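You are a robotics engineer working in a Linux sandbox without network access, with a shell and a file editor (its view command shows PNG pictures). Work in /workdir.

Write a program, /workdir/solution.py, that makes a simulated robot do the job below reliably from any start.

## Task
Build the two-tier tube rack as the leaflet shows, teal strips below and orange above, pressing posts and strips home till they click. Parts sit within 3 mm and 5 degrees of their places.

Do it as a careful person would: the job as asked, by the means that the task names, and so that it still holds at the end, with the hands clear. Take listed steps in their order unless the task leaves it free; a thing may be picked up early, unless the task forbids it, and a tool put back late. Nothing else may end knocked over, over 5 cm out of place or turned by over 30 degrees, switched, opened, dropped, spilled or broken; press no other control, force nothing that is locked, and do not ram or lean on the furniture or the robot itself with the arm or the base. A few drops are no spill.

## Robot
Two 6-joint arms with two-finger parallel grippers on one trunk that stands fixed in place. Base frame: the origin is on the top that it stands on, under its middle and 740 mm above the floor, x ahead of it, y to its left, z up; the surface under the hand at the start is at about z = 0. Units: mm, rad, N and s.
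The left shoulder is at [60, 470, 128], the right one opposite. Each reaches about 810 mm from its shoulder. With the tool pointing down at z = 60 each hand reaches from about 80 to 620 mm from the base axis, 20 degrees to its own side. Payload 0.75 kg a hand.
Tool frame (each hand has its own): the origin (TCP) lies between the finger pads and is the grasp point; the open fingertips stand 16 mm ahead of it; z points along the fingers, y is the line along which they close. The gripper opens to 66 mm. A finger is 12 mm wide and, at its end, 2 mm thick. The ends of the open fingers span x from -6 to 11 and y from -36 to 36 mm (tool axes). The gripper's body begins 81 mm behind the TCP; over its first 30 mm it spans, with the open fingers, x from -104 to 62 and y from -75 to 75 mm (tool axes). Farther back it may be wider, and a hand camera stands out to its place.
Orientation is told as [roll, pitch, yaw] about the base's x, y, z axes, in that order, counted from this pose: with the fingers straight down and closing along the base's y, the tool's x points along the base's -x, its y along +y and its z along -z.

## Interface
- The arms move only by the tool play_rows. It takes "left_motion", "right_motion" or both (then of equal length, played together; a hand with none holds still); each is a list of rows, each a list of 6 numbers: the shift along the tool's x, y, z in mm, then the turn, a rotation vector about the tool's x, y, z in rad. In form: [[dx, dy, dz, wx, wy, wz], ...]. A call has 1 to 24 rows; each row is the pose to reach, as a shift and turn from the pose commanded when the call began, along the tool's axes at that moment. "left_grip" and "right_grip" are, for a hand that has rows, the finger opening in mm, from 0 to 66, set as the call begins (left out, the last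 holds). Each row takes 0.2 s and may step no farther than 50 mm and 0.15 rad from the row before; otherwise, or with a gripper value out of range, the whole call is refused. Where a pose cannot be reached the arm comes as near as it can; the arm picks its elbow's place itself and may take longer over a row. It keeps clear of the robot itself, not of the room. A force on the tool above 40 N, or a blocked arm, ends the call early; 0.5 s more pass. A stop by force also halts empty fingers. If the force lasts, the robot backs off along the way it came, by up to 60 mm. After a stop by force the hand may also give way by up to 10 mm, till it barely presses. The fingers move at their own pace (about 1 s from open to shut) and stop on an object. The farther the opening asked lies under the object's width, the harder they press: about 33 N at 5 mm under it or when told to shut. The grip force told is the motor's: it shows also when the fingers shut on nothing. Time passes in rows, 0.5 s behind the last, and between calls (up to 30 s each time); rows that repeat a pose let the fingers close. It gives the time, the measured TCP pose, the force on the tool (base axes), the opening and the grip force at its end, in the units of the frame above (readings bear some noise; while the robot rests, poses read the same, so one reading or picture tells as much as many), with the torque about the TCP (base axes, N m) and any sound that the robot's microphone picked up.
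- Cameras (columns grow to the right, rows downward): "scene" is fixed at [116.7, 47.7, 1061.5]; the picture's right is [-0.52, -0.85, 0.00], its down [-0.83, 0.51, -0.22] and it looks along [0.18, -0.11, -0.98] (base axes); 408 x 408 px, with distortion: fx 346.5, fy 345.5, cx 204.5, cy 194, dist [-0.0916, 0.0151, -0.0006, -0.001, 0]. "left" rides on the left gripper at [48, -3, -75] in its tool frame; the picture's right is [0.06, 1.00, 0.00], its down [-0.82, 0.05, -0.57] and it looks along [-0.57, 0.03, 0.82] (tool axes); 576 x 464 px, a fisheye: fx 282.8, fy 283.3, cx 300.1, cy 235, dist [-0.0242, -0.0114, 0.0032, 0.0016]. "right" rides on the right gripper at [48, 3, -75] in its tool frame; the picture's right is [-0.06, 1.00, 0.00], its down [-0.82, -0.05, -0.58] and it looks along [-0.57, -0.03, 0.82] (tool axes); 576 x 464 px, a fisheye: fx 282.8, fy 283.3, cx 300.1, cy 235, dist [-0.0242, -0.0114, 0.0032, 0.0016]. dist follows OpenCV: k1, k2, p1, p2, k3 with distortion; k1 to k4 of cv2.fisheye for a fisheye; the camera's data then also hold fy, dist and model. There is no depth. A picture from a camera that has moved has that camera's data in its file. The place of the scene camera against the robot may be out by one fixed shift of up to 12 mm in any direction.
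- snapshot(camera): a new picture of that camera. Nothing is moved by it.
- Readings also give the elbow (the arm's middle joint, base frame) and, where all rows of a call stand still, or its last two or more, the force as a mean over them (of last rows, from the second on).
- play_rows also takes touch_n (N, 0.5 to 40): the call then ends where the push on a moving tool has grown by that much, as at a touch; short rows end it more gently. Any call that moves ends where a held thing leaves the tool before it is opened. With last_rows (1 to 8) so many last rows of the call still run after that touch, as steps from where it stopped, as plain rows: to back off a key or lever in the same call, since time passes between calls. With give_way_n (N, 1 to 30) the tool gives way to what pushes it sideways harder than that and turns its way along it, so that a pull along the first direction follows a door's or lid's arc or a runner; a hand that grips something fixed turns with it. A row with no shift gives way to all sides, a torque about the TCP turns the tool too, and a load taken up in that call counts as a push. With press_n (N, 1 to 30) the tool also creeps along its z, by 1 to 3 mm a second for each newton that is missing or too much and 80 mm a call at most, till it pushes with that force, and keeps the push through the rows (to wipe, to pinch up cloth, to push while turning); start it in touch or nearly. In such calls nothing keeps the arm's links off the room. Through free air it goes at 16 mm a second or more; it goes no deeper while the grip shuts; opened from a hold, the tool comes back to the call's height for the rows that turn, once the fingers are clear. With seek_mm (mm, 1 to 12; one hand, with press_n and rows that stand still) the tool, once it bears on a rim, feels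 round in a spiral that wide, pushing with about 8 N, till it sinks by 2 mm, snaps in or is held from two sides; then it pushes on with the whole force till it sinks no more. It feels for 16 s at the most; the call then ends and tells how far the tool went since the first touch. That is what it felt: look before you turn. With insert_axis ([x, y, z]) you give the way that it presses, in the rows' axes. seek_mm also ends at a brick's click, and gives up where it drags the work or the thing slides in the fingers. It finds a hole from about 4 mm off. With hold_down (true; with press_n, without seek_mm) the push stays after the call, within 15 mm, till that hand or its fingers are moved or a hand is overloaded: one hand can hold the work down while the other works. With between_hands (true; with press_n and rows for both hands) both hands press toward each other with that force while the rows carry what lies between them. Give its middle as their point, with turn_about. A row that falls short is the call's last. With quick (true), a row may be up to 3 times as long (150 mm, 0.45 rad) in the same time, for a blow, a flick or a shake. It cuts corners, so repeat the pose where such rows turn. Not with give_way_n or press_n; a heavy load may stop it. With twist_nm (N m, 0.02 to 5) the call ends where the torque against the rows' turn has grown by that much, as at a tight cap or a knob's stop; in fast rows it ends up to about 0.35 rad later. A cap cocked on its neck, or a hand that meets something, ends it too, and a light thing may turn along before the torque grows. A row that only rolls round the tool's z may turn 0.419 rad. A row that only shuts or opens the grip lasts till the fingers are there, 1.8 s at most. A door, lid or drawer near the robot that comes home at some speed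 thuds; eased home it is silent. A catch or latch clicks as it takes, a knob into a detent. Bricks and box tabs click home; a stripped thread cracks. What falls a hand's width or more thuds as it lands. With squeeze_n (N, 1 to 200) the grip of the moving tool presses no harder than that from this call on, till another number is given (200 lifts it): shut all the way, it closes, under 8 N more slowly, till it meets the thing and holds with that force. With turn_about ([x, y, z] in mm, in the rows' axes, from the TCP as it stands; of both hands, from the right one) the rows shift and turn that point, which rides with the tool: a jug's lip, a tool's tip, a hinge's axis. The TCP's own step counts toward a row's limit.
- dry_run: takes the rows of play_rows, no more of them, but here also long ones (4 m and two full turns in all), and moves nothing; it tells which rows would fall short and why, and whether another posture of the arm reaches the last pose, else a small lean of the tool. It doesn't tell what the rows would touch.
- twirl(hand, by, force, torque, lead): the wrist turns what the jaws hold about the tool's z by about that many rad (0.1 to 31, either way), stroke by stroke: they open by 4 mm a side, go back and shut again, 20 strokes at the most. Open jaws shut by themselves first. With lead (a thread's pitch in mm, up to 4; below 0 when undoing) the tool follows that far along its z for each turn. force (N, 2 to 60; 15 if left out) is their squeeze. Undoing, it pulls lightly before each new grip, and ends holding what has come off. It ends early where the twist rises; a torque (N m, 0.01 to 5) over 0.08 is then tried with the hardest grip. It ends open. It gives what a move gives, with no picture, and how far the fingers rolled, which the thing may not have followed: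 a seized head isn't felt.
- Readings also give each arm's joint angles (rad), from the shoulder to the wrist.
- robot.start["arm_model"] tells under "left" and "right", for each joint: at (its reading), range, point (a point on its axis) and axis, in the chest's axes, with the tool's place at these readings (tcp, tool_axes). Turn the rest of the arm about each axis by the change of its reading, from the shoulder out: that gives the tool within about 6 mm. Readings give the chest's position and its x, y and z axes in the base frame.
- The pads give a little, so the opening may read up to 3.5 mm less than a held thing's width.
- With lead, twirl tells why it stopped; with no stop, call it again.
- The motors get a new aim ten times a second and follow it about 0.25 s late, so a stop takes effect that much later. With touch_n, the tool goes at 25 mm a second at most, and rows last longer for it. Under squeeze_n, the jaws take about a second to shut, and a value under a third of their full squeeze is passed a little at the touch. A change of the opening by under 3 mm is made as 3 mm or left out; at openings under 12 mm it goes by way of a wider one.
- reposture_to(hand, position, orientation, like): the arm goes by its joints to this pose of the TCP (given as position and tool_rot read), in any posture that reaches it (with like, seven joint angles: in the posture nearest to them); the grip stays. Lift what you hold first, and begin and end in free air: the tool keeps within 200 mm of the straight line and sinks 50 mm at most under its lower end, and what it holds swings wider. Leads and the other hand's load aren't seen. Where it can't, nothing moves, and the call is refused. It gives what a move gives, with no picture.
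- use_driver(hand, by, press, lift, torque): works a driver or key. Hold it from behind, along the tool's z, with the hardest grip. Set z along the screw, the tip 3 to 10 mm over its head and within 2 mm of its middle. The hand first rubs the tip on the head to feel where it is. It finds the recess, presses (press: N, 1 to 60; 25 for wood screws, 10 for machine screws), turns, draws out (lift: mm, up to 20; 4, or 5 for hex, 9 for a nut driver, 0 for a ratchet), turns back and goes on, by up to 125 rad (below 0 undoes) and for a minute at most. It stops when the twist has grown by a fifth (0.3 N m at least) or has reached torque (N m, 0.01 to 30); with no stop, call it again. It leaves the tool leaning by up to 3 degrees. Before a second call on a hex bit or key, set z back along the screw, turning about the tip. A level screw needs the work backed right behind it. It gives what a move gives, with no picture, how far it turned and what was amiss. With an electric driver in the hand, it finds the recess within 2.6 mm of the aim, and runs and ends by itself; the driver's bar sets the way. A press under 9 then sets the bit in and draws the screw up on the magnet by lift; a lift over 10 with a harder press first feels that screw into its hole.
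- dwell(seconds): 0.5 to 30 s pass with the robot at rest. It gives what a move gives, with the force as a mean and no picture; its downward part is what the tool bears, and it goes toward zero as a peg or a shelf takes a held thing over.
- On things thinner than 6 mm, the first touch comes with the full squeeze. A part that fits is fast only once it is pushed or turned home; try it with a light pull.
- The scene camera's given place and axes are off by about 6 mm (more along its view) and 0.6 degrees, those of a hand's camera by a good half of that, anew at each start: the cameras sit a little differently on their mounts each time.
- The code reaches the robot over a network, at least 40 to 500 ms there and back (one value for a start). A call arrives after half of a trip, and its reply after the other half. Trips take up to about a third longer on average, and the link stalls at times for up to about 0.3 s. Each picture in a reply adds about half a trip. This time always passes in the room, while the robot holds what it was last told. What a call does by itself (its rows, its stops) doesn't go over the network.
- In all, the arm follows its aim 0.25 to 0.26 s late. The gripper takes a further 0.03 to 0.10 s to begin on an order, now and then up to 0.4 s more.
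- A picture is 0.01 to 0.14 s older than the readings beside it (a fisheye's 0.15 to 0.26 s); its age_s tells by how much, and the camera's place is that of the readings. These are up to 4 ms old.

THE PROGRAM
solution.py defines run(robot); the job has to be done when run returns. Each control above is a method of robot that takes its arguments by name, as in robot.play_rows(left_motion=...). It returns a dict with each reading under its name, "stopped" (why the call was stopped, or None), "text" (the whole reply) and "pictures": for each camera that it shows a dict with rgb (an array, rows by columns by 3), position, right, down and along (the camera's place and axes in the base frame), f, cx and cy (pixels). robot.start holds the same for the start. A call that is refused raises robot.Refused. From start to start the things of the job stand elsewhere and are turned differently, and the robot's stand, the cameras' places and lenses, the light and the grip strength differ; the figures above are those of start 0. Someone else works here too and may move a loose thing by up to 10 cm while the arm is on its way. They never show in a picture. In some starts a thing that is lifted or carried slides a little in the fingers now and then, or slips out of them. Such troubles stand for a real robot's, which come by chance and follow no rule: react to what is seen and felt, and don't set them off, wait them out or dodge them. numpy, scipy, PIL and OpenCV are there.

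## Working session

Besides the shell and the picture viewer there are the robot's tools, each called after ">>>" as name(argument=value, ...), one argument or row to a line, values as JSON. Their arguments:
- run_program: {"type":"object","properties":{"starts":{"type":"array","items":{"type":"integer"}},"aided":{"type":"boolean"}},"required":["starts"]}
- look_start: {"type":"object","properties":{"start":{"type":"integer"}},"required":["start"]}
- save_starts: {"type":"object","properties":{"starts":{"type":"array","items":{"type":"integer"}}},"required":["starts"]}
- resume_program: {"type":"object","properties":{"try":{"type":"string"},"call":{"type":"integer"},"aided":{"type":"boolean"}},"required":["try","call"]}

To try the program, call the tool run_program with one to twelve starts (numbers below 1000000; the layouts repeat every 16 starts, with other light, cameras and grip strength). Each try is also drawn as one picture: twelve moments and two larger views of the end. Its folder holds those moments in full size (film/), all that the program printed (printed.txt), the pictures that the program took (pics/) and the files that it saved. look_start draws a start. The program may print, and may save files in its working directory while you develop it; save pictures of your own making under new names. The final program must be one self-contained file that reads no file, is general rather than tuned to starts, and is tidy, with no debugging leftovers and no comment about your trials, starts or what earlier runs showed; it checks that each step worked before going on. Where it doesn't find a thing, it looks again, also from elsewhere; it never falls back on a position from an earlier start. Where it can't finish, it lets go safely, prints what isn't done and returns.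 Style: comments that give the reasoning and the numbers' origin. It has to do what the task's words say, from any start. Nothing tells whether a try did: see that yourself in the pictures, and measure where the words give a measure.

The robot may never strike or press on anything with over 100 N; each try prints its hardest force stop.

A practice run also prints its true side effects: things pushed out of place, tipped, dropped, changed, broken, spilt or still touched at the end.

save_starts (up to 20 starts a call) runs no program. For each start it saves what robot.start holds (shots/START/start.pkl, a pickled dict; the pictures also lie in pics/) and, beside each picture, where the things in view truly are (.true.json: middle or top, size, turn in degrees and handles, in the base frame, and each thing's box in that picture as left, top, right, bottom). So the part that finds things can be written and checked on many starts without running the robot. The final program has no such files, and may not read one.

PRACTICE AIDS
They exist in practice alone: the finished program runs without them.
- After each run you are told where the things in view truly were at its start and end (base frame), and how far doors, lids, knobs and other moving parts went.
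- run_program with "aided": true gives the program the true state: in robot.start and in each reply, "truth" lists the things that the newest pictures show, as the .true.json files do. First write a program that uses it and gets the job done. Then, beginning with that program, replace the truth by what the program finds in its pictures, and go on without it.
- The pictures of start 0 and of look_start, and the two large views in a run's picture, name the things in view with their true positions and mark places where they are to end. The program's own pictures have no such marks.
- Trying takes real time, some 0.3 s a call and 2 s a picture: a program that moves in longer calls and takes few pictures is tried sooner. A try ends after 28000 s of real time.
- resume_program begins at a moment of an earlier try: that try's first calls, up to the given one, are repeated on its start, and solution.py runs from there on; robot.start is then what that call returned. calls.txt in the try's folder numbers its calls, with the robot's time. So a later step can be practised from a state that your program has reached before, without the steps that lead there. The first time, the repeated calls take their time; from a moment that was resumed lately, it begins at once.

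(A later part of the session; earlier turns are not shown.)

```bash
cd /workdir && cat src/g_world.py
```

```text
# ---------------------------------------------------------------- what stands where

def tier(foot, strip):
    return [("tube", [pose((0, i * POCKET_PITCH, foot + POCKET_FLOOR + TUBE_RADIUS)) for i in range(-2, 3)]),
            (strip, [pose((k * RAIL_X, 0, foot + RAIL_TOP), rot_z(np.pi / 2)) for k in (1, -1)])]


# The leaflet's steps 2 to 7: a kind of part, and its seats in the rack's axes.
STEPS = (tier(PLATE_TOP, "teal strip")
         + [("post", [standing_at(*xy) for xy in grid_of([-RAIL_X, RAIL_X], [-POST_Y, POST_Y])]),
            ("rail", [rail_place(k, UPPER_FOOT) @ inverse(ALONG) for k in (1, -1)])]
         + tier(UPPER_FOOT, "orange strip"))
COUNT = {kind: sum(len(seats) for other, seats in STEPS if other == kind) for kind in PIECES}

# Where each hand looks down at first: x, y (towards its own side) and its heading; together they cover the table.
OVERVIEWS = [(350, -30, -1.0), (370, 80, -1.57), (370, 330, -1.57), (170, 230, 0), (350, 230, 0), (540, 230, 0)]
BY_THE_WALL = [(520, 440, 0), (400, 470, 1.57), (250, 440, 0)]


class Failed(Exception):
    """A step that cannot be done."""


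class World:
    """The arms, the rack with what is built in, and the loose parts; and the ways to look at them."""

    def __init__(self, robot):
        self.robot, self.calibration = robot, Calibration()
        self.arms = [Arm(robot, side, self.calibration) for side in SIGN]
        self.rng = np.random.default_rng(1)
        self.loose, self.built = [], []
        # Till the table has been seen, all of it is taken to be as high as a standing post.
        self.fixed, self.wood = furniture([])
        self.fixed = np.maximum(self.fixed, 140)
        self.busy = None
        self.lost = None        # a part that has gone missing, where it was last
        self.watched = None     # the pictures of all three cameras from before the last move
        for arm in self.arms:
            arm.take_command()

    # ------------------------------------------------------------ room

    def relief(self, without=None, finished=False):
        """All that stands on the table, but for one thing; if `finished`, with the whole rack built."""
        heights, rack = self.fixed.copy(), self.calibration.rack
        # Wood is as high as a cradle's ribs, except for the floor between them under a cradled tube. Any other
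        # raised tube lies on something, perhaps unseen, that the fingers must not take along.
        floor = np.zeros_like(heights)
        for thing in self.loose:
            if self.cradled(thing):
                paint(floor, *apply(thing.place, [(-30, 0, 0), (30, 0, 0)]), 26)
                for x in (-68, 68):
                    paint(heights, *apply(upright(thing.kind, thing.place), [(x, -20, 5), (x, 20, 5)]), 8)
            elif thing.kind == "tube" and thing.place[2, 3] > 12:
                paint(heights, *thing.line() - 4.5 * Z, 12)
        heights = np.maximum(heights, self.wood * np.where(floor > 0, 9, 28)).astype(np.float32)
        for y in np.linspace(-84, 84, 9):
            paint(heights, *apply(rack, [(-102, y, PLATE_TOP), (102, y, PLATE_TOP)]), 20)
        for k in (1, -1):
            paint_thing(heights, "rail", rack @ rail_place(k, PLATE_TOP) @ inverse(ALONG))
        for part in [Thing(kind, seat) for kind, seats in STEPS for seat in seats] if finished else self.built:
            paint_thing(heights, part.kind, rack @ part.place)
        for thing in self.loose:
            if thing is not without:
                paint_thing(heights, thing.kind, thing.place)
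        return Relief(heights)

    def cradled(self, thing):
        """Whether it is a tube at a cradle's height (22 mm), level, with wood beside it."""
        beside = cells_of(apply(upright(thing.kind, thing.place), grid_of([-40, 0, 40], np.arange(-120, 121, 15), [0])))
        return (thing.kind == "tube" and thing.place[2, 3] > 16 and abs(thing.place[2, 0]) < 0.04
                and self.wood[tuple(beside.T)].sum() > 5)

    def carried(self, arm):
        """The points of the hand and of what it holds, in tool axes."""
        points = hand_points(arm.opening)
        if arm.load:
            line = arm.load.line(25) - 6 * arm.true_pose()[2, :3] * (arm.load.kind in RODS)
            points = np.r_[points, line]
        return points

    def resting(self, arm):
        """Beside its own shoulder, out of the other arm's way and above everything; its camera faces the table's middle."""
        k = SIGN[arm.side]
        return arm.joints(pose((215, 440 * k, 330), rot_z(-1.15 * k) @ DOWN))

    def call_up(self, arm):
        """One arm works at a time, or none; the other rests."""
        if self.busy not in (None, arm):
            self.travel(self.busy, self.resting(self.busy), hold=1, grip=None if self.busy.load else 66)
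        self.busy = arm

    def travel(self, arm, goal, **options):
        return arm.follow(way_to(arm, goal, self.relief(), self.carried(arm)), **options)

    # ------------------------------------------------------------ looking

    def overview(self, arm, target, heading, distance):
        """A picture from above a spot, leaning and turning no more than the arm's length and the walls require."""
        target = np.r_[target[:2], 0.0]
        sideways = np.cross(unit((target - arm.shoulder) * [1, 1, 0]), Z)
        changes = grid_of(np.arange(-8, 17) * 0.06, np.arange(-3, 4) * 0.25)
        turns = [rot_vec(lean * sideways) @ rot_z(heading + turn) @ rot_y(-0.05) @ DOWN for lean, turn in changes]
        tools = np.array([pose(target - R @ (distance * unit([-0.17, 0, 1]) + arm.mount[:3, 3]), R) for R in turns])
        costs = pose_costs(arm, shifted(tools, -20 * Z), 66, self.relief(), 20) + np.abs(changes) @ [12, 6]
        if costs.min() > 18:
            return []
        self.call_up(arm)
        self.travel(arm, arm.joints(tools[costs.argmin()]), hold=1, grip=None if arm.load else 66)
        return [arm.snapshot()]

    def look(self, arm, points, near=None, distance=220, aim=-4 * Z):
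        """A picture that shows the points, taken with the joints close to `near`, so that their errors are alike."""
        self.call_up(arm)
        opening = arm.opening if arm.load else 66
        carried = self.carried(arm) if arm.load else hand_points(opening)
        q = vantage(arm, points, arm.q if near is None else near, self.relief(), carried, opening, self.rng, distance, aim)
        if q is not None:
            self.travel(arm, q, hold=1, grip=None if arm.load else opening)
        return arm.snapshot()

    def rack_bodies(self, place=None):
        """The rack as it is built so far. Rods mirror the rack around them, so they only count as hiding it."""
        place = self.calibration.rack if place is None else place
        solid, rods = list(BASE), []
        for part in self.built:
            pieces = [(shape, part.place @ T) for shape, T in SLEEVES.get(part.kind, part.pieces)]
            (rods if part.kind in RODS else solid).extend(pieces)
        return [Body(solid, place), Body(rods, place, traced=False)]

    def scenery(self, without=None):
        """The rack and the loose parts, as bodies that only hide a part or lie behind it."""
        return [Body(body.pieces, body.place, traced=False) for body in self.rack_bodies() + self.loose if body is not without]

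    def sight_rack(self, shot, others=(), least=50):
        """Measures the camera against the rack, and other bodies with it. False if the rack is not there."""
        arm, bodies = shot.arm, self.rack_bodies() + list(others)
        if arm.load:
            bodies.append(Body(arm.load.pieces, inverse(arm.mount) @ arm.load.place, carried=True, traced=False))
        shot.locate()
        camera, cov = align(shot, shot.camera, self.calibration.camera_cov(arm, shot.q, True), bodies, shot.mask, 3)
        say("    rack", bodies[0].seen, round(bodies[0].support, 2), round(bodies[0].firmness, 2), step_to(shot.camera, camera)[:3])
        if bodies[0].seen < least or bodies[0].support < 0.45 or bodies[0].firmness < 0.3:
            return False
        self.calibration.learn(arm, shot.q, camera, cov[:6, :6])
        shot.locate()
        return True

    def find_rack(self, shots):
        """Searches whole pictures for the rack. It looks the same when turned by half, so the nearer turn is kept."""
        for shot in shots:
            for place in find_plates(PlanView(shot, 15))[:2]:
                if place[:3, 0] @ self.calibration.rack[:3, 0] < 0:
                    place = place @ pose(rotation=rot_z(np.pi))
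                bodies = self.rack_bodies(place)
                bodies[0].cov = spread(12, 12, 0, 0, 0, 0.06)
                align(shot, shot.camera, shot.cov, bodies, shot.mask, 3)
                if bodies[0].seen > 250 and bodies[0].support > 0.6:
                    self.calibration.set_rack(bodies[0].place, (25, 25, 0.1))
                    return self.sight_rack(shot)
        return False

    def balance_white(self, arm, shots):
        """The plate is white, which shows the camera's colour cast."""
        spots = apply(self.calibration.rack, grid_of(np.linspace(-70, 70, 8), np.linspace(-80, 80, 8), [PLATE_TOP]))
        colours = np.log(8 + np.concatenate(
            [shot.colours(shot.pixels(apply(inverse(shot.camera), spots))[None])[0, shot.shows(spots)] for shot in shots]))
        colours = colours[colours.max(1) < 5.5]      # not burnt out
        if len(colours):
            arm.white = np.median(colours[:, [0, 2]] - colours[:, [1]], axis=0)

    def sweep(self, arm, jitter=0.0):
        k = SIGN[arm.side]
        views = np.array(OVERVIEWS + (BY_THE_WALL if k < 0 else []))
        views += jitter * self.rng.uniform(-1, 1, views.shape) * [40, 40, 0.5]
        return [shot for x, y, heading in views for shot in self.overview(arm, (x, k * y), k * heading, 400)]

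    def survey(self):
        """Finds the rack, calibrates both arms on it, and lists the loose parts."""
        for arm in self.arms:
            self.travel(arm, self.resting(arm))
        shots, found = [], False
        for arm in self.arms:
            mine = self.sweep(arm)
            found = found or self.find_rack(mine)
            if not found:
                mine = self.sweep(arm, 1.0)
                if not self.find_rack(mine):
                    raise Failed("the rack's base is not to be seen")
                found = True
            close = self.look_around(self.calibration.rack[:3, 3], 290, arm)
            for shot in mine[:1] + close + mine[1:]:
                self.calibration.travelled(arm.side, 600)
                self.sight_rack(shot)
            self.calibration.travelled(arm.side, 2000)
            for shot in mine + close:
                shot.locate()
            self.balance_white(arm, mine + close)
            shots += mine
        for shot in shots:
            shot.locate()
        self.fixed, self.wood = furniture([PlanView(shot, 0) for shot in shots])
        beside = GROUND[(self.fixed > 500) & (np.abs(GROUND[..., 0] - 250) < 100)][:, 1]
        self.arms[1].wall = shoulder_of("right")[1] - beside.max(initial=GROUND[0, 0, 1])
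        self.gather(shots, list(PIECES))
        for thing in self.loose:
            thing.fallen = False

    def look_around(self, spot, distance=380, arm=None):
        """Two pictures from above a spot, so turned that what the fingers hide in one shows in the other."""
        arm = arm or min(self.arms, key=lambda arm: np.linalg.norm(arm.shoulder - spot))
        heading = np.arctan2(*(spot - arm.shoulder)[1::-1]) + self.rng.uniform(-0.3, 0.3)
        return [shot for turn in (0.9, -0.9) for shot in self.overview(arm, spot, heading + turn, distance)]

    def relocate_rack(self):
        """The rack is not where it was: looks for it near there, then all over."""
        spot = self.calibration.rack[:3, 3]
        if not (self.find_rack(self.look_around(spot)) or any(self.find_rack(self.sweep(arm, 1.0)) for arm in self.arms)):
            raise Failed("the rack is not to be seen")

    def on_rack(self, thing):
        return (np.abs(apply(inverse(self.calibration.rack), thing.line(9))[:, :2]) < [122, 104]).all(1).any()

    def stock(self, kind):
        return [thing for thing in self.loose if thing.kind == kind]

    def lacking(self, kind):
        return COUNT[kind] - sum(thing.kind == kind for thing in self.loose + self.built)

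    def watch(self):
        """With the arms at rest, each camera takes a picture. Should a part fall, the next ones show where it went."""
        self.call_up(None)
        shots = [SceneShot(self.robot.snapshot(camera="scene")["pictures"]["scene"])] + [arm.snapshot() for arm in self.arms]
        if self.lost:
            lost, self.lost = self.lost, None
            self.find_again(lost, shots)
        if not any(thing.perched for thing in self.loose):      # such a part may yet be lost again
            self.watched = shots

    def find_again(self, lost, shots):
        """A part that has been in the hand shows as a change in the pictures; failing that, it is sought where it was last."""
        known, thing = len(self.loose), None if lost.source is None else self.newcomer(lost, shots)
        if thing or lost.perched:
            self.loose.append(thing or lost)
        else:
            self.gather(self.look_around(lost.place[:3, 3]), [lost.kind])
        for thing in self.loose[known:]:
            thing.misses = lost.misses * thing.overlaps(lost, 16)

    def newcomer(self, lost, shots):
        kind, scene = lost.kind, shots[0]
        self.watched[0].camera = scene.camera = align(scene, scene.camera, scene.cov, self.rack_bodies(), None, 3)[0]
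        for shot in shots[1:]:
            self.sight_rack(shot)
        for shot in self.watched[1:] + shots[1:]:
            shot.locate()
        changes = [Change(*pair) for pair in zip(self.watched, shots)]
        for change in changes:
            change.leave_out(Thing(kind, lost.source).line(30) + 10 * Z * (kind not in RODS), 28 if kind == "rail" else 19)
        for arm in self.arms:       # they never come back to quite the same place
            elbow, wrist, _, tool = chain(arm.shoulder, arm.q)
            links = np.linspace([arm.shoulder - 80 * Z, elbow, wrist], [elbow, wrist, tool[:3, 3]], 12)[:9]
            changes[0].leave_out(links.reshape(-1, 3), 85)
            changes[0].leave_out(apply(tool, hand_points(66)), 28)
        place = find_newcomer(changes, lost.length)
        if place is None:
            return None
        thing = Thing(kind, place)
        thing.fallen, thing.perched = True, self.on_rack(thing) or kind != "tube" and thing.line()[:, 2].max() > 30
        if thing.perched:
            thing.source = lost.source
        elif kind not in RODS:
            thing.place = pose(place[:3, 3] * [1, 1, 0], rot_z(np.arctan2(place[1, 0], place[0, 0])))
        return thing

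    def search(self, kind, needed):
        """While too few are known, looks all over the table from new viewpoints."""
        for arm in 2 * sorted(self.arms, key=lambda arm: arm is not self.busy):
            if len(self.stock(kind)) < needed:
                self.gather(self.sweep(arm, 1.0), [kind])
        if not self.stock(kind):
            raise Failed(f"no {kind} is to be found")

    def gather(self, shots, kinds):
        """Lists the parts of these kinds that the pictures show; while some are lacking, doubtful ones get a closer look."""
        doubtful = self.list_things(shots, kinds)
        for kind in kinds:
            for thing in [thing for thing in doubtful if thing.kind == kind][:self.lacking(kind) + 2]:
                if self.lacking(kind) and not any(thing.overlaps(other, 16) for other in self.stock(kind)):
                    self.list_things(self.look_around(thing.place[:3, 3], 260), [kind])

    def list_things(self, shots, kinds):
        """Adds the parts that clearly show to the loose ones, as far as any are lacking. Gives the rest, likeliest first."""
        rack = self.calibration.rack
        bars = [kind for kind in kinds if kind != "post" or len(kinds) == 1]     # a post lies only after a fall
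        found = [bar for shot in shots for bar in find_bars(PlanView(shot, 12), bars)]
        if "post" in kinds:     # they stand in a wooden block; to believe in one elsewhere takes many pictures
            wood = cv2.dilate(furniture([PlanView(shot, 20) for shot in shots])[1].astype(np.uint8), disc(8))
            found += [top for top in find_post_tops(shots) if len(shots) > 3 or wood[tuple(cells_of(top[2][:3, 3]))]]
        known = self.loose + [Thing(part.kind, rack @ part.place) for part in self.built] + [
            Thing("rail", rack @ rail_place(k, PLATE_TOP) @ inverse(ALONG)) for k in (1, -1)]
        clear, doubtful, tried = [], [], []
        for score, kind, place in sorted(found, key=lambda f: -f[0]):
            thing = Thing(kind, place)
            taken = [other for other in known + clear
                     if other.kind == kind or other.kind == "tube" and kind == "post" and not thing.standing]
            if (any(thing.overlaps(other, 16) for other in taken) or score < LEAST_SCORE[kind]
                    or any(thing.overlaps(other, 5) for other in tried if other.kind == kind)
                    or self.fixed[tuple(cells_of(place[:3, 3]))] > 60):
                continue
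            tried.append(thing)
            thing = examine(kind, place, shots, tumbled=len(kinds) == 1)
            thing.score = score + thing.support
            say("  candidate", kind, round(score, 2), round(thing.support, 2), thing.place[:3, 3].round())
            if not any(thing.overlaps(other, 10) for other in taken):
                (clear if thing.support > LEAST_SUPPORT[kind] else doubtful).append(thing)
        for thing in sorted(clear, key=lambda thing: -thing.score):
            if self.lacking(thing.kind):
                self.loose.append(thing)
                if thing.kind in RODS and not thing.standing:
                    thing.trace(shots)
        return sorted(doubtful, key=lambda thing: -thing.score)


def examine(kind, place, shots, tumbled):
    """Fits a part near this place; a rail with its pockets either way round."""
    options = [Thing(kind, place @ pose(rotation=rot_z(turn)), Thing(kind, place).doubt(1.3)) for turn in FACINGS[kind]]
    thing = max(options, key=lambda option: option.fit(shots))
    thing.fallen = True
    if tumbled and kind not in RODS and thing.support < LEAST_SUPPORT[kind]:
        # On another side its edges do not fit, but its outline does: that covers at least its narrowest view.
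        areas = [max(match_outlines(shot, kind, place), key=lambda match: match[0]) for shot in thing.best_shots(shots)[:2]]
        if areas:
            thing.place = areas[0][1]
            thing.support = np.mean([area for area, _ in areas]) / LEAST_AREA[kind.split()[-1]] * LEAST_SUPPORT[kind]
            say("    outline", [round(area) for area, _ in areas])
    return thing


LEAST_AREA = {"strip": 1000, "rail": 2200}
LEAST_SCORE = {"tube": 0.4, "post": 0.45, "teal strip": 0.33, "orange strip": 0.33, "rail": 0.33}
LEAST_SUPPORT = {"tube": 0.55, "post": 0.33, "teal strip": 0.35, "orange strip": 0.35, "rail": 0.55}


def say(*words):
    with np.printoptions(precision=1, suppress=True, linewidth=200):
        print(*words)
```

```bash
cd /workdir && sed -n 1,320p src/h_job.py
```

```text
# ---------------------------------------------------------------- the job

# How far above its seat a part first meets its pins, socket or posts; the points of it that must find them; and
# the pitch at which to search for them, about as much as their tapers catch.
ENTRY = {"post": 20.0, "rail": POST_FOOT + POST_LENGTH - UPPER_FOOT, "teal strip": 9.0, "orange strip": 9.0}
KEY = {"post": POST_LENGTH / 2, "rail": POST_Y, "teal strip": PIN_Y, "orange strip": PIN_Y}
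SEARCH_PITCH = {"post": 2.0, "rail": 1.4, "teal strip": 1.0, "orange strip": 1.0}
SPIRAL = np.array([np.sqrt(max(i - 1, 0)) * 0.65 * pointing(2.4 * i, np.pi / 2) for i in range(12)])
TIGHTEST = 24.0     # the cost of a pose at which the hand would be some 50 mm deep in something


def hold_doubt(hold, shifts, turns):
    """The covariance of a held part's pose, from shifts and from turns about the pads: each one sigma, in tool axes."""
    lever = hold[:3, 3] - [3.3, 0, 10]
    steps = [np.r_[shift, 0, 0, 0] for shift in shifts] + [np.r_[np.cross(turn, lever), turn] for turn in turns]
    steps = np.array(steps) @ np.kron(np.eye(2), hold[:3, :3])
    return steps.T @ steps


class Job(World):

    # ------------------------------------------------------------ choosing

    def choose(self, kind, seats):
        """The next move. All seats are shared out among the parts first, so that none is left with a bad match."""
        if kind == "post" and (plan := self.clearing()):
            return plan
        rack, relief, things = self.calibration.rack, self.relief(), self.stock(kind)
        ends = [holds(self.arms, kind, rack @ seat, relief, seated=True) for seat in seats]
        starts = [holds(self.arms, kind, thing.place, self.relief(thing)) for thing in things]
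        plans = [[Plan(thing, start, end, seat) for end, seat in zip(ends, seats)] for thing, start in zip(things, starts)]
        costs = np.array([[min(plan.cost, 40) - 5 * self.in_the_way(plan.thing) for plan in row] for row in plans])
        pairs = list(zip(*linear_sum_assignment(costs)))
        if kind == "post":      # the far ones first: the hand leans over the near sockets to reach them
            i, j = max(pairs, key=lambda p: np.linalg.norm((rack @ seats[p[1]])[:3, 3] - plans[p[0]][p[1]].arm.shoulder))
        else:
            i, j = min(pairs, key=lambda p: costs[p])
        plan = plans[i][j]
        say(kind, costs.min(1), plan.arm.side, plan.thing.place[:3, 3], "cost", round(plan.cost, 1), "seat", plan.seat[:3, 3], "grasp", *plan.grasp[:3, 2:].T)
        if plan.cost > 9:
            plan = min([plan] + self.relays(plan.thing, starts[i], ends[j]), key=lambda plan: plan.cost)
            say("  relay", plan.seat is None, round(plan.cost, 1), plan.arm.side, plan.target[:3, 3])
        if not np.isfinite(plan.cost):
            raise Failed(f"a {kind} is out of reach")
        return plan

    def clearing(self):
        """A move for a part that lies so close to the rack that the hand would have no room once the rack is tall."""
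        for kind, seats in STEPS[3:]:
            ends = holds(self.arms, kind, self.calibration.rack @ seats[0], self.relief(), seated=True)
            for thing in self.stock(kind):
                now, later = (holds(self.arms, kind, thing.place, self.relief(thing, finished)) for finished in (False, True))
                limit = min(Plan(thing, later, ends).cost, 40)
                if limit > Plan(thing, now, ends).cost + 6:
                    plans = [plan for plan in self.relays(thing, now, ends) if plan.cost < limit]
                    say("  clearing", kind, thing.place[:3, 3], round(limit, 1), [round(plan.cost) for plan in plans][:3])
                    if plans:
                        return min(plans, key=lambda plan: plan.cost)

    def in_the_way(self, thing):
        """Whether it lies on something else, or on the rack."""
        return self.on_rack(thing) or (thing.kind == "tube" and thing.place[2, 3] > 9 and not self.cradled(thing))

    def free_spots(self, thing):
        """Places on the bare table where this part could lie with 20 mm to spare."""
        spots = np.array([pose((x, y, TUBE_RADIUS * (thing.kind in RODS)), rot_z(turn)) for x, y, turn in grid_of(
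            np.arange(130, 560, 35), np.arange(-440, 441, 40), np.radians([0, 45, 90, 135]))])
        footprint = grid_of(np.linspace(-0.5, 0.5, 17) * thing.length, [-12, 12], [0])
        return spots[self.relief(thing).depths(apply(spots, footprint) * [1, 1, 0])[2] == 0]

    def relays(self, thing, starts, ends):
        """Moves to a free spot of the table, from where another grasp or the other arm can take it to its seat."""
        relief, plans = self.relief(thing, finished=True), []
        for place in self.rng.permutation(self.free_spots(thing))[:60 * (thing.kind != "post")]:
            between = holds(self.arms, thing.kind, place, relief)
            plans.append(Plan(thing, starts, between))
            plans[-1].cost += Plan(Thing(thing.kind, place), between, ends).cost + 3
        return plans

    # ------------------------------------------------------------ taking

    def lose(self, thing, reason):
        self.loose.remove(thing)
        self.lost = thing
        raise Setback(reason)

    def refit(self, thing, shot, afresh=False):
        """Fits a loose part against the camera as the readings place it, so that the arm's errors cancel."""
        kind, place, share = thing.kind, upright(thing.kind, thing.place), 0
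        if thing.standing:      # its ring tells little about its height, which the block fixes
            cov = spread(1.2, 5, 5, 0, 0, 0) if afresh else spread(1.2, 1.5, 1.5, 0, 0, 0)
        elif afresh:
            cov = spread(8, 8, 10, 0, 0.08, 0.04) if kind in RODS else spread(4, 4, 5, 0.02, 0.05, 0.03)
        else:                   # between two postures, the readings' errors differ by about a millimetre
            cov = thing.cov + spread(1.1, 1.1, 0.8, 0.005, 0.005, 0.005)
        places = [place]
        if not thing.standing and not self.on_rack(thing):      # the rack is no ground to trace a part against
            traced, share = trace_bar(shot, kind, place, 90 * afresh, 2 + 10 * afresh)
            if afresh and share > 0.4 and kind != "rail":       # a rail is too tall to be traced on one plane
                places.append(traced)
        if kind in RODS and not thing.standing:
            fits = [fit_rod(shot, place, cov, thing.length, 25 if afresh else 14, 10 if afresh else 7) for place in places]
            place, cov, share, ends = max(fits, key=lambda fit: fit[3])
            place[2, 3] = max(place[2, 3], TUBE_RADIUS - 3)       # on the table, but for the readings' errors
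            thing.ends = ends + thing.ends * (not afresh)
            there = share > (0.25 if self.on_rack(thing) else 0.45)
        else:
            # A rail's pockets face the other way if that explains clearly more edges.
            trials = [Thing(kind, places[-1] @ pose(rotation=rot_z(turn)), cov) for turn in FACINGS[kind]]
            for trial in trials:
                trial.cov = align(shot, shot.camera, np.zeros((6, 6)), [trial] + self.scenery(thing), shot.mask, 3)[1][6:12, 6:12]
            trial = trials[-1] if trials[-1].evidence > 1.1 * trials[0].evidence else trials[0]
            cov = trial.cov
            place, there = trial.place, share > 0.35 or trial.seen > 11 and trial.support > (0.33 if thing.standing else 0.45)
            say("      edges", trial.seen, *[round(t.support, 2) for t in trials])
        say("    refit", round(share, 2), place[:3, 3] - thing.place[:3, 3], place[:3, 3], np.degrees(place[2, :2]))
        if not there:
            self.lose(thing, f"a {kind} is no longer where it was")
        thing.place, thing.cov = place, cov

    def measure(self, arm, thing, near):
        """Looks at a part from afar; once more if it has moved, for then the picture may not show all of it.

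        A tube may lie aslant on other things, which only shows from two sides.
        """
        for _ in range(3):
            before = thing.place[:3, 3].copy()
            if thing.standing:
                self.refit(thing, self.look(arm, before + np.outer([45, 65], Z), near, 140), True)
            elif thing.kind in RODS:
                across = upright(thing.kind, thing.place)[:3, 1]
                for k in (1, -1):
                    self.refit(thing, self.look(arm, thing.line(5), near, 190, 30 * (0.3 * k * across - Z)), k > 0)
            else:
                self.refit(thing, self.look(arm, thing.line(5), near, 200), True)
            if np.linalg.norm(thing.place[:3, 3] - before) < 20:
                break
        if thing.kind == "post" and not thing.standing:     # its slant has to be known well, as it is on the bare table
            thing.perched = thing.line()[:, 2].max() > 13
            if thing.perched:
                raise Setback("a post lies on something")
            thing.place = pose(thing.place[:3, 3], rot_z(np.arctan2(thing.place[1, 0], thing.place[0, 0])))
            thing.cov[4] = thing.cov[:, 4] = 0

    def turn_up(self, plan):
        """A fallen strip or rail may rest on another side, which its outline from two sides tells. Then it is turned
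        over its lower edge, or first carried off as it lies to where there is room for that."""
        arm, thing, areas = plan.arm, plan.thing, 0
        for k in (1, -1):
            shot = self.look(arm, thing.line(5), arm.joints(plan.source @ plan.grasp), 200, 30 * (0.3 * k * thing.place[:3, 1] - Z))
            found = match_outlines(shot, thing.kind, thing.place)
            areas = areas + np.array([area for area, _ in found])
            thing.place = found[areas.argmax()][1]
        roll, _, corners = resting_ways(thing.kind, thing.place)[areas.argmax()]
        say("    rests", round(np.degrees(roll)), areas.astype(int), thing.place[:3, 3])
        if areas.max() < 1.2 * LEAST_AREA[thing.kind.split()[-1]]:
            self.lose(thing, f"a {thing.kind} is no longer where it was")
        thing.fallen = roll != 0
        if not thing.fallen:
            return
        tipping, relief = Tipping(thing.kind, np.sign(roll), corners), self.relief(thing)
        cost, tools = tipping.best(arm, thing.place, relief)
        say("    tipping", round(cost, 1))
        if cost > 6 and self.carry_off(thing, shifted(thing.place, 4 * Z), 2 * corners[:, 1].max() + 14, min(cost, TIGHTEST),
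                                       lambda arm, spot: tipping.best(arm, spot, relief)[0]):
            return
        if cost > TIGHTEST:
            raise Setback(f"there is no room to turn a {thing.kind} upright")
        self.tip_over(arm, thing, tipping, tools)

    def reach_down(self, arm, tools, opening):
        over = shifted(tools[0], 22 * Z)
        self.travel(arm, arm.joints(over), hold=2, grip=opening)
        arm.settle(over, FINGERTIPS, [2, 2, 4], 3)
        for tool in tools:
            arm.line(tool, pace=8, hold=1, free=False)
            arm.settle(tool, FINGERTIPS, [2, 2, 1.5], 3, BEARING)

    def tip_over(self, arm, thing, tipping, tools):
        self.reach_down(arm, tools[:1 + tipping.pinched], tipping.opening)
        if tipping.pinched:
            arm.grip(0, 4)
        say("    pinched", arm.opening, apply(inverse(thing.place), apply(arm.true_pose(), FINGERTIPS[0])))
        arm.follow(arm.joints(tools[1:]), hold=1, free=False)
        say("    tipped", apply(inverse(thing.place), apply(arm.true_pose(), FINGERTIPS[0])), arm.force)
        arm.grip(tipping.opening, 2)
        self.lift(arm)
        thing.place = thing.place @ pose(tipping.landing)

    def carry_off(self, thing, line, opening, limit, drawback):
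        """Grips a part as it lies, with the fingertips down to the x axis of `line`, and lays it on the bare table.

        False if there is no way that costs less than the limit, with the drawback of the spot for that arm counted in.
        """
        relief, (grasps, dislike) = self.relief(thing), grasps_across(thing.length)
        spots = self.rng.permutation(self.free_spots(thing))[:60]
        spots = shifted(np.r_[spots, spots @ pose(rotation=rot_z(np.pi))], -TUBE_RADIUS * Z * (thing.kind in RODS))
        options = []
        for arm in self.arms:
            first = pose_costs(arm, line @ grasps, opening, relief, LIFT) + dislike
            for spot in spots if first.min() < limit else []:
                costs = first + pose_costs(arm, shifted(spot, 6 * Z) @ grasps, opening, relief, LIFT) + drawback(arm, spot)
                options.append((costs.min(), arm, grasps[costs.argmin()], spot))
        cost, arm, grasp, spot = min(options, key=lambda option: option[0], default=(np.inf,) * 4)
        say("    carrying", round(cost, 1))
        if cost >= limit:
            return False
        if self.on_rack(thing):
            self.sight_rack(self.look(arm, thing.line(5), arm.joints(line @ grasp), 200))
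        self.call_up(arm)
        self.reach_down(arm, [line @ grasp], opening)
        arm.grip(0, 5)
        say("    gripped", arm.opening, apply(inverse(line), apply(arm.true_pose(), FINGERTIPS[0])), arm.force)
        self.loose.remove(thing)
        arm.load = Thing(thing.kind, inverse(arm.true_pose()) @ line, held=True)
        arm.load.source = source = thing.place if thing.source is None else thing.source
        self.lift(arm)
        self.travel(arm, arm.joints(shifted(spot, 28 * Z) @ inverse(arm.load.place)), hold=1)
        arm.sink(spot[:3, 3], 30)
        self.lost, self.lost.source = Thing(thing.kind, spot), source
        self.release(arm)
        return True

    def take_down(self, thing):
        """A part that has fallen on the rack or on other things is laid on the table first."""
        ends = holds(self.arms, thing.kind, self.calibration.rack @ dict(STEPS)[thing.kind][0], self.relief(thing), seated=True)
        relief = self.relief(thing, finished=True)

        def drawback(arm, spot):
            place = shifted(spot, TUBE_RADIUS * Z * (thing.kind in RODS))
            return min(Plan(thing, holds([arm], thing.kind, place, relief), ends).cost, 12)

        # Its place is known to 10 mm or so: the fingers open wide, if they have the room.
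        line, width = shifted(upright("tube", thing.place), -3.5 * Z), 12 if thing.kind in RODS else 28
        if not any(self.carry_off(thing, line, width + spare, limit, drawback) for spare, limit in ((32, 12), (15, TIGHTEST + 6))):
            raise Failed(f"a {thing.kind} has fallen where the hands cannot get at it")

    def take(self, plan):
        """Measures the part from afar and from close by, and grips it. Gives the plan as it was carried out."""
        arm, thing, kind = plan.arm, plan.thing, plan.thing.kind
        self.measure(arm, thing, arm.joints(plan.source @ plan.grasp))
        relief = self.relief(thing)
        plan = Plan(thing, holds([arm], kind, thing.place, relief), plan.ends, plan.seat)
        if plan.cost > TIGHTEST:
            raise Setback(f"the hand has no room to take a {kind}")
        thing.misses = thing.misses + 3 * (GRASPS[kind].poses[:, :3, 2] @ plan.grasp[:3, 2] > 0.99)
        turn = inverse(upright(kind, thing.place)) @ plan.source
        above = shifted(plan.source @ plan.grasp, 28 * Z)
        # Wide open, the fingers hide the least; but they may not have the room.
        roomy = relief.depths(apply(above, hand_points(66)))[1] == 0
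        self.travel(arm, arm.joints(above), hold=2, grip=66 if roomy else min(plan.opening + 12, 66))
        self.refit(thing, arm.snapshot())
        if kind in RODS and not thing.standing and thing.ends < 3:      # of five: the close look shows only one
            self.lose(thing, f"the ends of a {kind} do not show")
        if (upright(kind, thing.place) @ turn)[:3, 0] @ plan.source[:3, 0] < 0:
            raise Setback("a rail lies the other way round")

        plan.source = upright(kind, thing.place) @ turn
        tool, strip = plan.source @ plan.grasp, "strip" in kind
        over = shifted(tool, (10 if strip else 18) * Z)
        arm.line(over, grip=plan.opening, hold=3)
        arm.settle(over, FINGERTIPS, [1.1, 1.1, 4] if strip else [2, 2, 5], 4)
        arm.line(shifted(tool, -2.0 * strip * Z), pace=8, hold=1, free=not strip)
        arm.settle(shifted(tool, -0.8 * strip * Z), FINGERTIPS, [2.2, 2.2, 1.8 if strip else 1.0], 3, BEARING)
        miss = apply(arm.true_pose(), FINGERTIPS[0]) - apply(tool, FINGERTIPS[0])
        say("    at grasp", miss, arm.force, arm.opening)
        if np.abs(miss / [3.2, 3.2, 7 if kind == "rail" else 3.2]).max() > 1:      # a rail is tall enough to be held higher
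            self.lose(thing, "the fingers did not get down beside the part")
        if arm.force[2] > BEARING:      # pressed on the table, the fingers would scrape as they close
            arm.send([arm.poised(arm.q)] * 2)
        for _ in range(2):      # the gripper may be late
            arm.grip(0, 3)
            say("    closed", arm.opening, arm.reply[arm.side + "_grip_force"], apply(arm.true_pose(), FINGERTIPS[0]) - apply(tool, FINGERTIPS[0]))
            if abs(arm.opening + 0.7 - plan.width) < 2:       # the pads give about 0.7 mm
                break
        else:
            arm.grip(min(plan.opening + 8, 66))
            self.lose(thing, "the fingers did not close on the part")

        # Closing centres the part between the fingers and turns it into their plane.
        hold = inverse(arm.true_pose()) @ plan.source
        hold = pose(hold[:3, 3] * [1, 0, 1], rot_vec(np.cross(hold[:3, :3] @ plan.grasp[:3, 1], Y)) @ hold[:3, :3])
        along = hold[:3, 0]
        self.loose.remove(thing)
        doubt = hold_doubt(hold, np.diag([1.4, 0.3, 1.3]), [0.02 * along, 0.015 * Y, 0.006 * np.cross(along, Y)])
        arm.load = Thing(kind, hold, doubt, held=True)
        arm.load.misses, arm.load.source = thing.misses, plan.source
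        return plan

    def lift(self, arm, by=LIFT):
        arm.follow([raised(arm, arm.q, h) for h in np.linspace(0, by, int(by / 15) + 2)[1:]])

    def release(self, arm):
        arm.load = None
        arm.grip(min(arm.opening + 11.5, 66), 2)
        self.lift(arm)

    def put_aside(self, arm):
        """A post goes back into the block; any other part to the nearest free spot that suits the way it is held."""
        load, place = arm.load, arm.load.source
        spots = self.free_spots(load)
        if len(spots) and not (load.kind == "post" and abs(place[2, 0]) > 0.8):
            spots = np.r_[spots, spots @ pose(rotation=rot_z(np.pi))]
            tools = spots @ inverse(load.place)
            costs = pose_costs(arm, tools, arm.opening + 11.5, self.relief(), LIFT) + np.abs(arm.joints(tools) - arm.q).sum(1)
            place = spots[costs.argmin()] if np.isfinite(costs.min()) else place
        self.set_down(arm, place)

    def set_down(self, arm, place):
        """Puts the held part at a place off the rack."""
        load = arm.load
        self.travel(arm, arm.joints(shifted(place @ inverse(load.place), 32 * Z)), hold=1)
        self.sight_load(arm, arm.snapshot())
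        tool = place @ inverse(load.place)
        arm.settle(shifted(tool, 28 * Z), load.line(), [1.2, 1.2, 4], 4)
        arm.line(shifted(tool, 4 * Z), pace=8, free=False)
        arm.sink(place[:3, 3], 9)
        self.loose.append(Thing(load.kind, upright(load.kind, arm.true_pose() @ load.place)))
```

```bash
cd /workdir && sed -n 321,640p src/h_job.py; cat dev/trace.py
```

```text
        self.loose[-1].misses = load.misses
        self.release(arm)

    # ------------------------------------------------------------ placing

    def sight_load(self, arm, shot):
        """Fits the held part. It may have slid, mostly downward, and turned between the pads; so a wide search
        is made as well, and counts if it explains clearly more edges."""
        load, down = arm.load, -arm.true_pose()[2, :3] * [1, 0, 1]
        creep = hold_doubt(load.place, [0.2 * X, 0.2 * Z], [0.003 * Y])
        slide = hold_doubt(load.place, [5 * down, 4 * X, 2 * Z], [0.06 * Y])
        fits = [Body(load.pieces, inverse(arm.mount) @ load.place, load.cov + more, carried=True) for more in (creep, slide)]
        for body in fits:
            body.cov = align(shot, shot.camera, np.zeros((6, 6)), [body] + self.scenery(), shot.mask, 3)[1][6:12, 6:12]
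        slid = fits[1].support > 0.5 and fits[1].evidence > 1.1 * fits[0].evidence + 3.5
        # Of a post between the fingers, more or less shows with its lean: there, the share of edges found counts too.
        slid |= load.kind == "post" and fits[1].support > fits[0].support + 0.17 and fits[1].evidence > 0.9 * fits[0].evidence
        say("    load", "SLID" * int(slid), *[(b.seen, round(b.support, 2), round(b.evidence), step_to(load.place, arm.mount @ b.place) * [1, 1, 1, 57, 57, 57]) for b in fits])
        load.place, load.cov = arm.mount @ fits[int(slid)].place, fits[int(slid)].cov

    def sight_both(self, arm):
        """A close picture of the held part over its seat; False if the rack does not show where it should."""
        shot = arm.snapshot()
        there = self.sight_rack(shot, least=14)     # the hand hides most of the rack, but the rest is near
        self.sight_load(arm, shot)
        return there

    def tool_for(self, arm, place):
        """The tool's pose with the held part at a place in the rack's axes."""
        return self.calibration.rack @ place @ inverse(arm.load.place)

    def off_seat(self, arm, target, points):
        """How far these points of the held part are from their places, in the rack's axes."""
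        return apply(inverse(self.calibration.rack) @ arm.true_pose() @ arm.load.place, points) - apply(target, points)

    def hover(self, arm, target, height):
        """A wide look at the rack, and then a close one from over the seat; once more, if the two disagree."""
        kind, over = arm.load.kind, shifted(target, height * Z)
        marks = grid_of([-RAIL_X, RAIL_X], np.linspace(-POST_Y, POST_Y, 5), [30 if kind == "post" else target[2, 3]])
        for _ in range(2):
            self.sight_load(arm, self.look_at_rack(arm, marks, over))
            if min(arm.slack(arm.joints(self.tool_for(arm, place))) for place in (target, over)) < -0.08:
                raise Setback("the seat is out of reach with the part held like this")
            # A strip or a rail would hide the very rail that it is to meet: it steps aside, towards the arm.
            side = np.sign(apply(inverse(self.calibration.rack), arm.shoulder)[0] - target[0, 3]) * (kind not in RODS)
            self.travel(arm, arm.joints(self.tool_for(arm, shifted(over, 28 * side * X))), hold=1)
            if self.sight_both(arm):
                break

    def look_at_rack(self, arm, points, held_at=None):
        """A picture of these points of the rack, measured against the rack, which may have been pushed or moved."""
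        for attempt, doubt in enumerate((2, 8, 2, 8)):
            if attempt == 2:
                self.relocate_rack()
            self.calibration.loosen_rack((doubt, doubt, doubt / 130))
            near = None if held_at is None else arm.joints(self.tool_for(arm, held_at))
            shot = self.look(arm, apply(self.calibration.rack, points), near, 200)
            if self.sight_rack(shot):
                return shot
        raise Setback("the rack does not show from close by")

    def push_on(self, arm, target):
        """Tries the part on its pins, socket or posts in a spiral of light touches, and presses it home once it sinks."""
        kind, entry = arm.load.kind, ENTRY[arm.load.kind]
        keys = np.outer([1] if kind == "post" else [1, -1], KEY[kind] * X)
        self.hover(arm, target, entry + 16)
        point = apply(self.calibration.rack @ target, keys).mean(0)
        # The shoulder lowers the part along an arc, which is to pass through the aim where the part enters.
        arc = arm.rates(point + entry * Z)[:, 1]
        arm.clicked = False
        for offset in SPIRAL * SEARCH_PITCH[kind]:
            def over():
                return shifted(self.tool_for(arm, shifted(target, offset + (entry - 1) * Z)), 6 * arc / arc[2])

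            arm.line(over(), pace=12, hold=1)
            self.sight_both(arm)
            arm.settle(over(), apply(arm.load.place, keys), [0.8, 0.8, 2.5], 5)
            say("    over", offset, *self.off_seat(arm, target, keys))
            arm.sink(point, entry + 14)
            height = self.off_seat(arm, target, keys)[:, 2].mean()
            say("      down", *self.off_seat(arm, target, keys), arm.force)
            if kind == "post" and 0.45 < height / entry < 0.82:     # wedged in its socket by the arc: a light, straight push
                height = arm.press(apply(arm.load.place, keys[0]), point, 12, 0)[2]
            # On the rim, a part is as high as its entry; with one end only on a pin or post, half as high.
            if height < (0.7 if "strip" in kind else 0.45) * entry and self.press_home(arm, target, keys):
                return True
            self.lift(arm, max(entry + 5 - self.off_seat(arm, target, keys)[:, 2].min(), 4))
            self.calibration.loosen_rack((0.7, 0.7, 0.005))
            arm.load.cov = arm.load.cov + hold_doubt(arm.load.place, [0.5 * Z], [0.015 * Y])
        return False

    def press_home(self, arm, target, keys):
        """Presses till it clicks; push fits take up to 30 N. A rail has no click, and only has to be down."""
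        kind, point, home = arm.load.kind, apply(arm.load.place, keys).mean(0), apply(self.calibration.rack @ target, keys).mean(0)
        if kind == "rail":
            return abs(arm.press(point, home, 16, 10)[2]) < 4.5
        off = arm.press(point, home, 36, 3.5 if kind == "post" else 10)
        if kind == "post" and not arm.clicked and off[2] < -3.5:
            self.press_top(arm, target)
            return True
        return arm.clicked

    def press_top(self, arm, seat):
        """In a weak grip a post slides before it clicks. It is left in its socket, and the shut fingers press on its top."""
        post, R = Thing("post", self.calibration.rack @ seat), arm.true_pose()[:3, :3]
        tip = FINGERTIPS[0] - 5 * np.clip(3 * R[2, 0], -1, 1) * X       # of leaning fingertips, the lower corner
        self.release(arm)
        self.loose.append(post)

        def over(height):
            return pose(post.line()[1] + height * Z - R @ tip, R)

        for _ in range(3):
            arm.line(over(25), grip=66, hold=4)
            self.refit(post, arm.snapshot(), True)      # till it is home, it leans in its socket
            arm.grip(0)
            arm.line(over(7), hold=1)
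            arm.settle(over(7), [tip], [1, 1, 2.5], 5)
            arm.sink(post.line()[1], 13)
            off = arm.press(tip, post.line()[1], 36, 5)
            self.lift(arm, 20)
            if arm.clicked or np.abs(off).max() < 4:    # having borne the whole force, it is home in any case
                return self.loose.remove(post)
        raise Setback("a post does not click")

    def lay_tube(self, arm, target, attempt):
        """A tube has under 1 mm to spare at each end. So one end is dipped into its pocket and slid to the back wall.

        A second attempt dips and slides farther, in case the tube is not where it is thought to be in the fingers.
        """
        self.hover(arm, target, 28)

        def dipped(k, angle, out, up):
            end = target[:3, 3] + k * TUBE_LENGTH / 2 * X
            return self.tool_for(arm, pose(end + k * out * X + up * Z, rot_y(k * angle)) @ pose(-end) @ target)

        # First the end that the camera sees, if the arm allows.
        seen = -np.sign((target @ inverse(arm.load.place))[0, 0])
        first = max((seen, -seen), key=lambda k: min(arm.slack(arm.joints(dipped(k, 0.08, 0, 18))), 0.03))
        ends, pads = np.outer([1, -1], TUBE_LENGTH / 2 * X), -(arm.load.place[:3, 3] @ arm.load.place[:3, 0]) * X
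        angle, back, out, up = ((0.08, -6, 3, 2.5), (0.11, -10, 7, 0))[attempt]
        for k in (first, -first):
            arm.line(dipped(k, angle, back, 18), hold=1)
            arm.settle(dipped(k, angle, back, 18), arm.load.line(), [2, 1.8, 4], 3)
            for place in (dipped(k, angle, back, up), dipped(k, angle, out, up), dipped(k, 0, out - 0.5, 2)):
                arm.line(place, pace=5, free=False)
                say("    tube", k, *self.off_seat(arm, target, ends), arm.force)
            arm.sink(apply(self.calibration.rack @ target, pads), 12)
            height = self.off_seat(arm, target, pads)[2]
            say("    tube down", round(height, 1), pads[0].round(), *self.off_seat(arm, target, ends), arm.force)
            # With an end on top of a wall, its middle would stay 6.5 mm too high; with nothing under it, it sinks on.
            if -6 < height < 4 + 1.5 * attempt:
                return True
            self.lift(arm, 20 - min(height, 2))
        return False

    def inspect_rail(self, arm, seat):
        """A rail has no click to vouch for it. An end that has missed its post lies 13 mm or more too high."""
        for _ in range(2):
            self.calibration.loosen_rack((2, 2, 0.015))
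            rack = self.calibration.rack
            rail, turned = [Thing("rail", rack @ seat @ pose(rotation=rot_z(turn)), spread(2, 2, 5, 0.02, 0.05, 0.02))
                            for turn in FACINGS["rail"]]
            shot = self.look(arm, rail.line(5))
            self.sight_rack(shot, [rail])
            align(shot, shot.camera, shot.cov, [turned] + self.scenery(), shot.mask, 3)
            off = apply(inverse(rack), rail.line()) - Thing("rail", seat).line()
            say("    check", rail.seen, round(rail.support, 2), round(turned.support, 2), *off)
            if turned.evidence > 1.1 * rail.evidence:
                rail = turned
            elif off[:, 2].max() < 7.5 and rail.support > 0.4:
                return
        self.loose.append(rail)
        raise Setback("a rail is not in its seat")

    def inspect_tubes(self, arm, wanted, newest=None):
        """Looks at the ends of the tubes of one tier, till each end of those `wanted` has been seen in its pocket.

        A tube that shows out of its pocket twice, or once with no picture to the contrary, is taken to be loose again.
        """
        tier = [part for part in self.built if part.kind == "tube" and part.place[2, 3] == wanted[0].place[2, 3]]
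        votes = {(part, k): 0 for part in tier for k in (1, -1)}
        for _ in range(4):
            open_ends = [(part, k) for (part, k), vote in votes.items() if vote == -1 or vote == 0 and part in wanted]
            if not open_ends:
                break
            ends = np.array([part.place[:3, 3] + k * x * X for part, k in open_ends for x in (95, 115)])
            shot = self.look_at_rack(arm, ends)
            for part, k in votes:
                votes[part, k] += {True: 1, None: 0, False: -1}[pocket_filled(shot, self.calibration.rack @ part.place, k)]
            say("    pockets", [(int(part.place[1, 3]), vote) for (part, k), vote in votes.items() if vote < 1])
        astray = [part for part in tier if min(votes[part, 1], votes[part, -1]) < 0]
        for part in astray:
            self.built.remove(part)
            part.place, part.perched = self.calibration.rack @ part.place, True
            if part is newest:
                self.lost = part
            else:
                self.loose.append(part)
        if astray:
            raise Setback("a tube is not in its pockets")

    def deliver(self, plan):
        """Brings the held part into its seat, and checks that it is there."""
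        arm, kind = plan.arm, plan.thing.kind
        target = inverse(self.calibration.rack) @ plan.target
        for attempt in range(2):
            if self.lay_tube(arm, target, attempt) if kind == "tube" else self.push_on(arm, target):
                break
            self.lift(arm, 25)
        else:
            if "strip" in kind:     # a tube that sticks out would be in its way
                self.put_aside(arm)
                self.inspect_tubes(arm, [part for part in self.built if part.kind == "tube"][-5:])
            raise Setback(f"a {kind} does not go in")
        self.release(arm)
        if kind == "rail":
            self.inspect_rail(arm, plan.seat)
        self.built.append(Thing(kind, plan.seat))
        self.built[-1].source = plan.source
        if kind == "tube":
            self.inspect_tubes(arm, self.built[-1:], self.built[-1])

    # ------------------------------------------------------------ step by step

    def recover(self):
        """Gets the hands free."""
        for arm in sorted(self.arms, key=lambda arm: arm is not self.busy):
            if arm.load and arm.opening < 5:
                self.lost, arm.load = arm.load, None
                self.lost.place = arm.true_pose() @ self.lost.place
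            if arm is self.busy:
                self.lift(arm)
            if arm.load:
                self.call_up(arm)
                self.put_aside(arm)

    def open_step(self):
        """The first step of the leaflet that is not done: its number, the kind of part, and the empty seats."""
        for number, (kind, seats) in enumerate(STEPS):
            seats = [seat for seat in seats if not any(np.allclose(part.place[:3, 3], seat[:3, 3]) for part in self.built)]
            if seats:
                return number, kind, seats

    def carry_out(self, plan):
        if plan.thing.fallen and plan.thing.kind not in RODS:
            return self.turn_up(plan)
        plan = self.take(plan)
        self.lift(plan.arm)
        if plan.seat is None:
            self.set_down(plan.arm, plan.target)
        else:
            self.deliver(plan)

    def build(self):
        """Moves part after part. A step may take two moves for each seat, as with relays, and 16 more for setbacks;
        but an arm that keeps running into things is not sent there again."""
        moves, bumps, trouble = [0] * len(STEPS), 0, None
        while step := self.open_step():
            number, kind, seats = step
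            if not moves[number] and not trouble:
                self.checkpoint(number)
            moves[number] += 1
            if moves[number] > 2 * len(STEPS[number][1]) + 16 or bumps > 4:
                raise Failed(f"a {kind} could not be put in ({trouble})")
            try:
                if trouble:
                    self.recover()
                    trouble = None
                self.watch()
                if perched := [thing for thing in self.loose if thing.perched]:
                    self.take_down(perched[0])
                else:
                    self.search(kind, len(seats))
                    self.carry_out(self.choose(kind, seats))
            except Setback as setback:
                say("SETBACK", setback)
                trouble, bumps = setback, bumps + ("force on the tool" in str(setback))
        self.checkpoint(len(STEPS))

    def checkpoint(self, number):
        pass

    def withdraw(self):
        """Leaves the hands empty and clear of everything."""
        for _ in range(3):
            try:
                if any(arm.load for arm in self.arms):
                    self.recover()
                if self.busy:
                    self.travel(self.busy, self.resting(self.busy), grip=66)
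                return
            except Setback as setback:
                print(f"Held up while withdrawing: {setback}.")

    def missing(self):
        counts = {kind: COUNT[kind] - sum(part.kind == kind for part in self.built) for kind in COUNT}
        return ", ".join(f"{count} x {kind}" for kind, count in counts.items() if count)


def run(robot):
    job = Job(robot)
    try:
        job.survey()
        job.build()
        print("The rack is built.")
    except (Failed, Setback, robot.Refused) as reason:
        say("FAILED", reason)
        print(f"Not done: {reason}. Not built in: {job.missing()}.")
    job.withdraw()


# ---- development only: record all calls, keep checkpoints, draw the fits
import pickle as _pickle, os as _os, time as _time
class _Recorder:
    def __init__(s,robot):
        s._r=robot; s._f=open('log.pkl','wb'); s.Refused=robot.Refused; s.start=robot.start; s.n=0; s._save('start',{},robot.start)
    def _save(s,name,kw,r):
        r=dict(r)
        if r.get('pictures'): r['pictures']={k:dict(v,rgb=cv2.imencode('.png',np.asarray(v['rgb']))[1]) for k,v in r['pictures'].items()}
        _pickle.dump((name,kw,r),s._f); s._f.flush()
    def __getattr__(s,name):
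        def call(**kw):
            r=getattr(s._r,name)(**kw); s.n+=1; s._save(name,kw,r)
            if r.get('stopped') or 'out of reach' in r.get('text',''): say('  #STOP',r.get('stopped'),[l for l in r['text'].split('\n') if 'reach' in l or 'stop' in l])
            return r
        return call
_dbg=open('debug.txt','w',buffering=1)
_rec=None
def say(*words):
    with np.printoptions(precision=1, suppress=True, linewidth=250, legacy='1.25'):
        print(_rec.n,*words,file=_dbg)
class _P(_pickle.Pickler):
    def persistent_id(s,o):
        if o is _rec: return 'robot'
        if isinstance(o,type) and globals().get(o.__name__) is o: return o.__name__
class _U(_pickle.Unpickler):
    def persistent_load(s,n): return _rec if n=='robot' else globals()[n]
def _checkpoint(job,number):
    say('checkpoint',number,'cpu',round(_time.process_time()))
    with open(f'state{number}.pkl','wb') as f: _P(f,2).dump((job,_rec.n))
    if number==_LAST: raise StopIteration
Job.checkpoint=_checkpoint
_align=align
def align(picture,camera,camera_cov,bodies,mask=None,searches=2):
    cam,cov=_align(picture,camera,camera_cov,bodies,mask,searches)
    if _rec.n>58 and searches==3:
        im=cv2.resize(np.clip(picture.rgb/255,0,1)**0.75*255,None,fx=1.5,fy=1.5,interpolation=cv2.INTER_CUBIC).clip(0,255).astype('uint8')
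        e=visible_edges(picture,cam,bodies,mask)
        if len(e['uv']):
            w,o=edge_peaks(edge_strength(picture,e,5)); t,tr=nearest_peaks(w,o,np.zeros(len(w)),1.0)
            for u,a,q in zip(e['uv'],e['across'],tr):
                c=(u+0.5)*1.5-0.5; d=a[::-1]*[1,-1]*1.5
                cv2.line(im,tuple(((c-d)*16).astype(int).tolist()),tuple(((c+d)*16).astype(int).tolist()),(0,255,0) if q>0.25 else (255,0,0),1,cv2.LINE_AA,4)
        _k=[0]
        while _os.path.exists(f'fit{_rec.n:04d}_{_k[0]}.jpg'): _k[0]+=1
        cv2.imwrite(f'fit{_rec.n:04d}_{_k[0]}.jpg',im[...,::-1],[cv2.IMWRITE_JPEG_QUALITY,88])
    return cam,cov
_run=run
def run(robot):
    global _rec
    cv2.setNumThreads(1)
    _rec=_Recorder(robot)
    try:
        if _RESUME and not robot.start.get('clock')==0:
            job,_rec.n=_U(open(f'/workdir/runs/{_RESUME[0]}/state{_RESUME[1]}.pkl','rb')).load()
            job.build(); job.withdraw()
        else: _run(_rec)
    except StopIteration: pass
    except Failed as e: say('FAILED',e)
    except Exception:
        import traceback; say('CRASH',traceback.format_exc()); raise
    import resource; say('end cpu',round(_time.process_time()),'MB',resource.getrusage(resource.RUSAGE_SELF).ru_maxrss//1000)
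```

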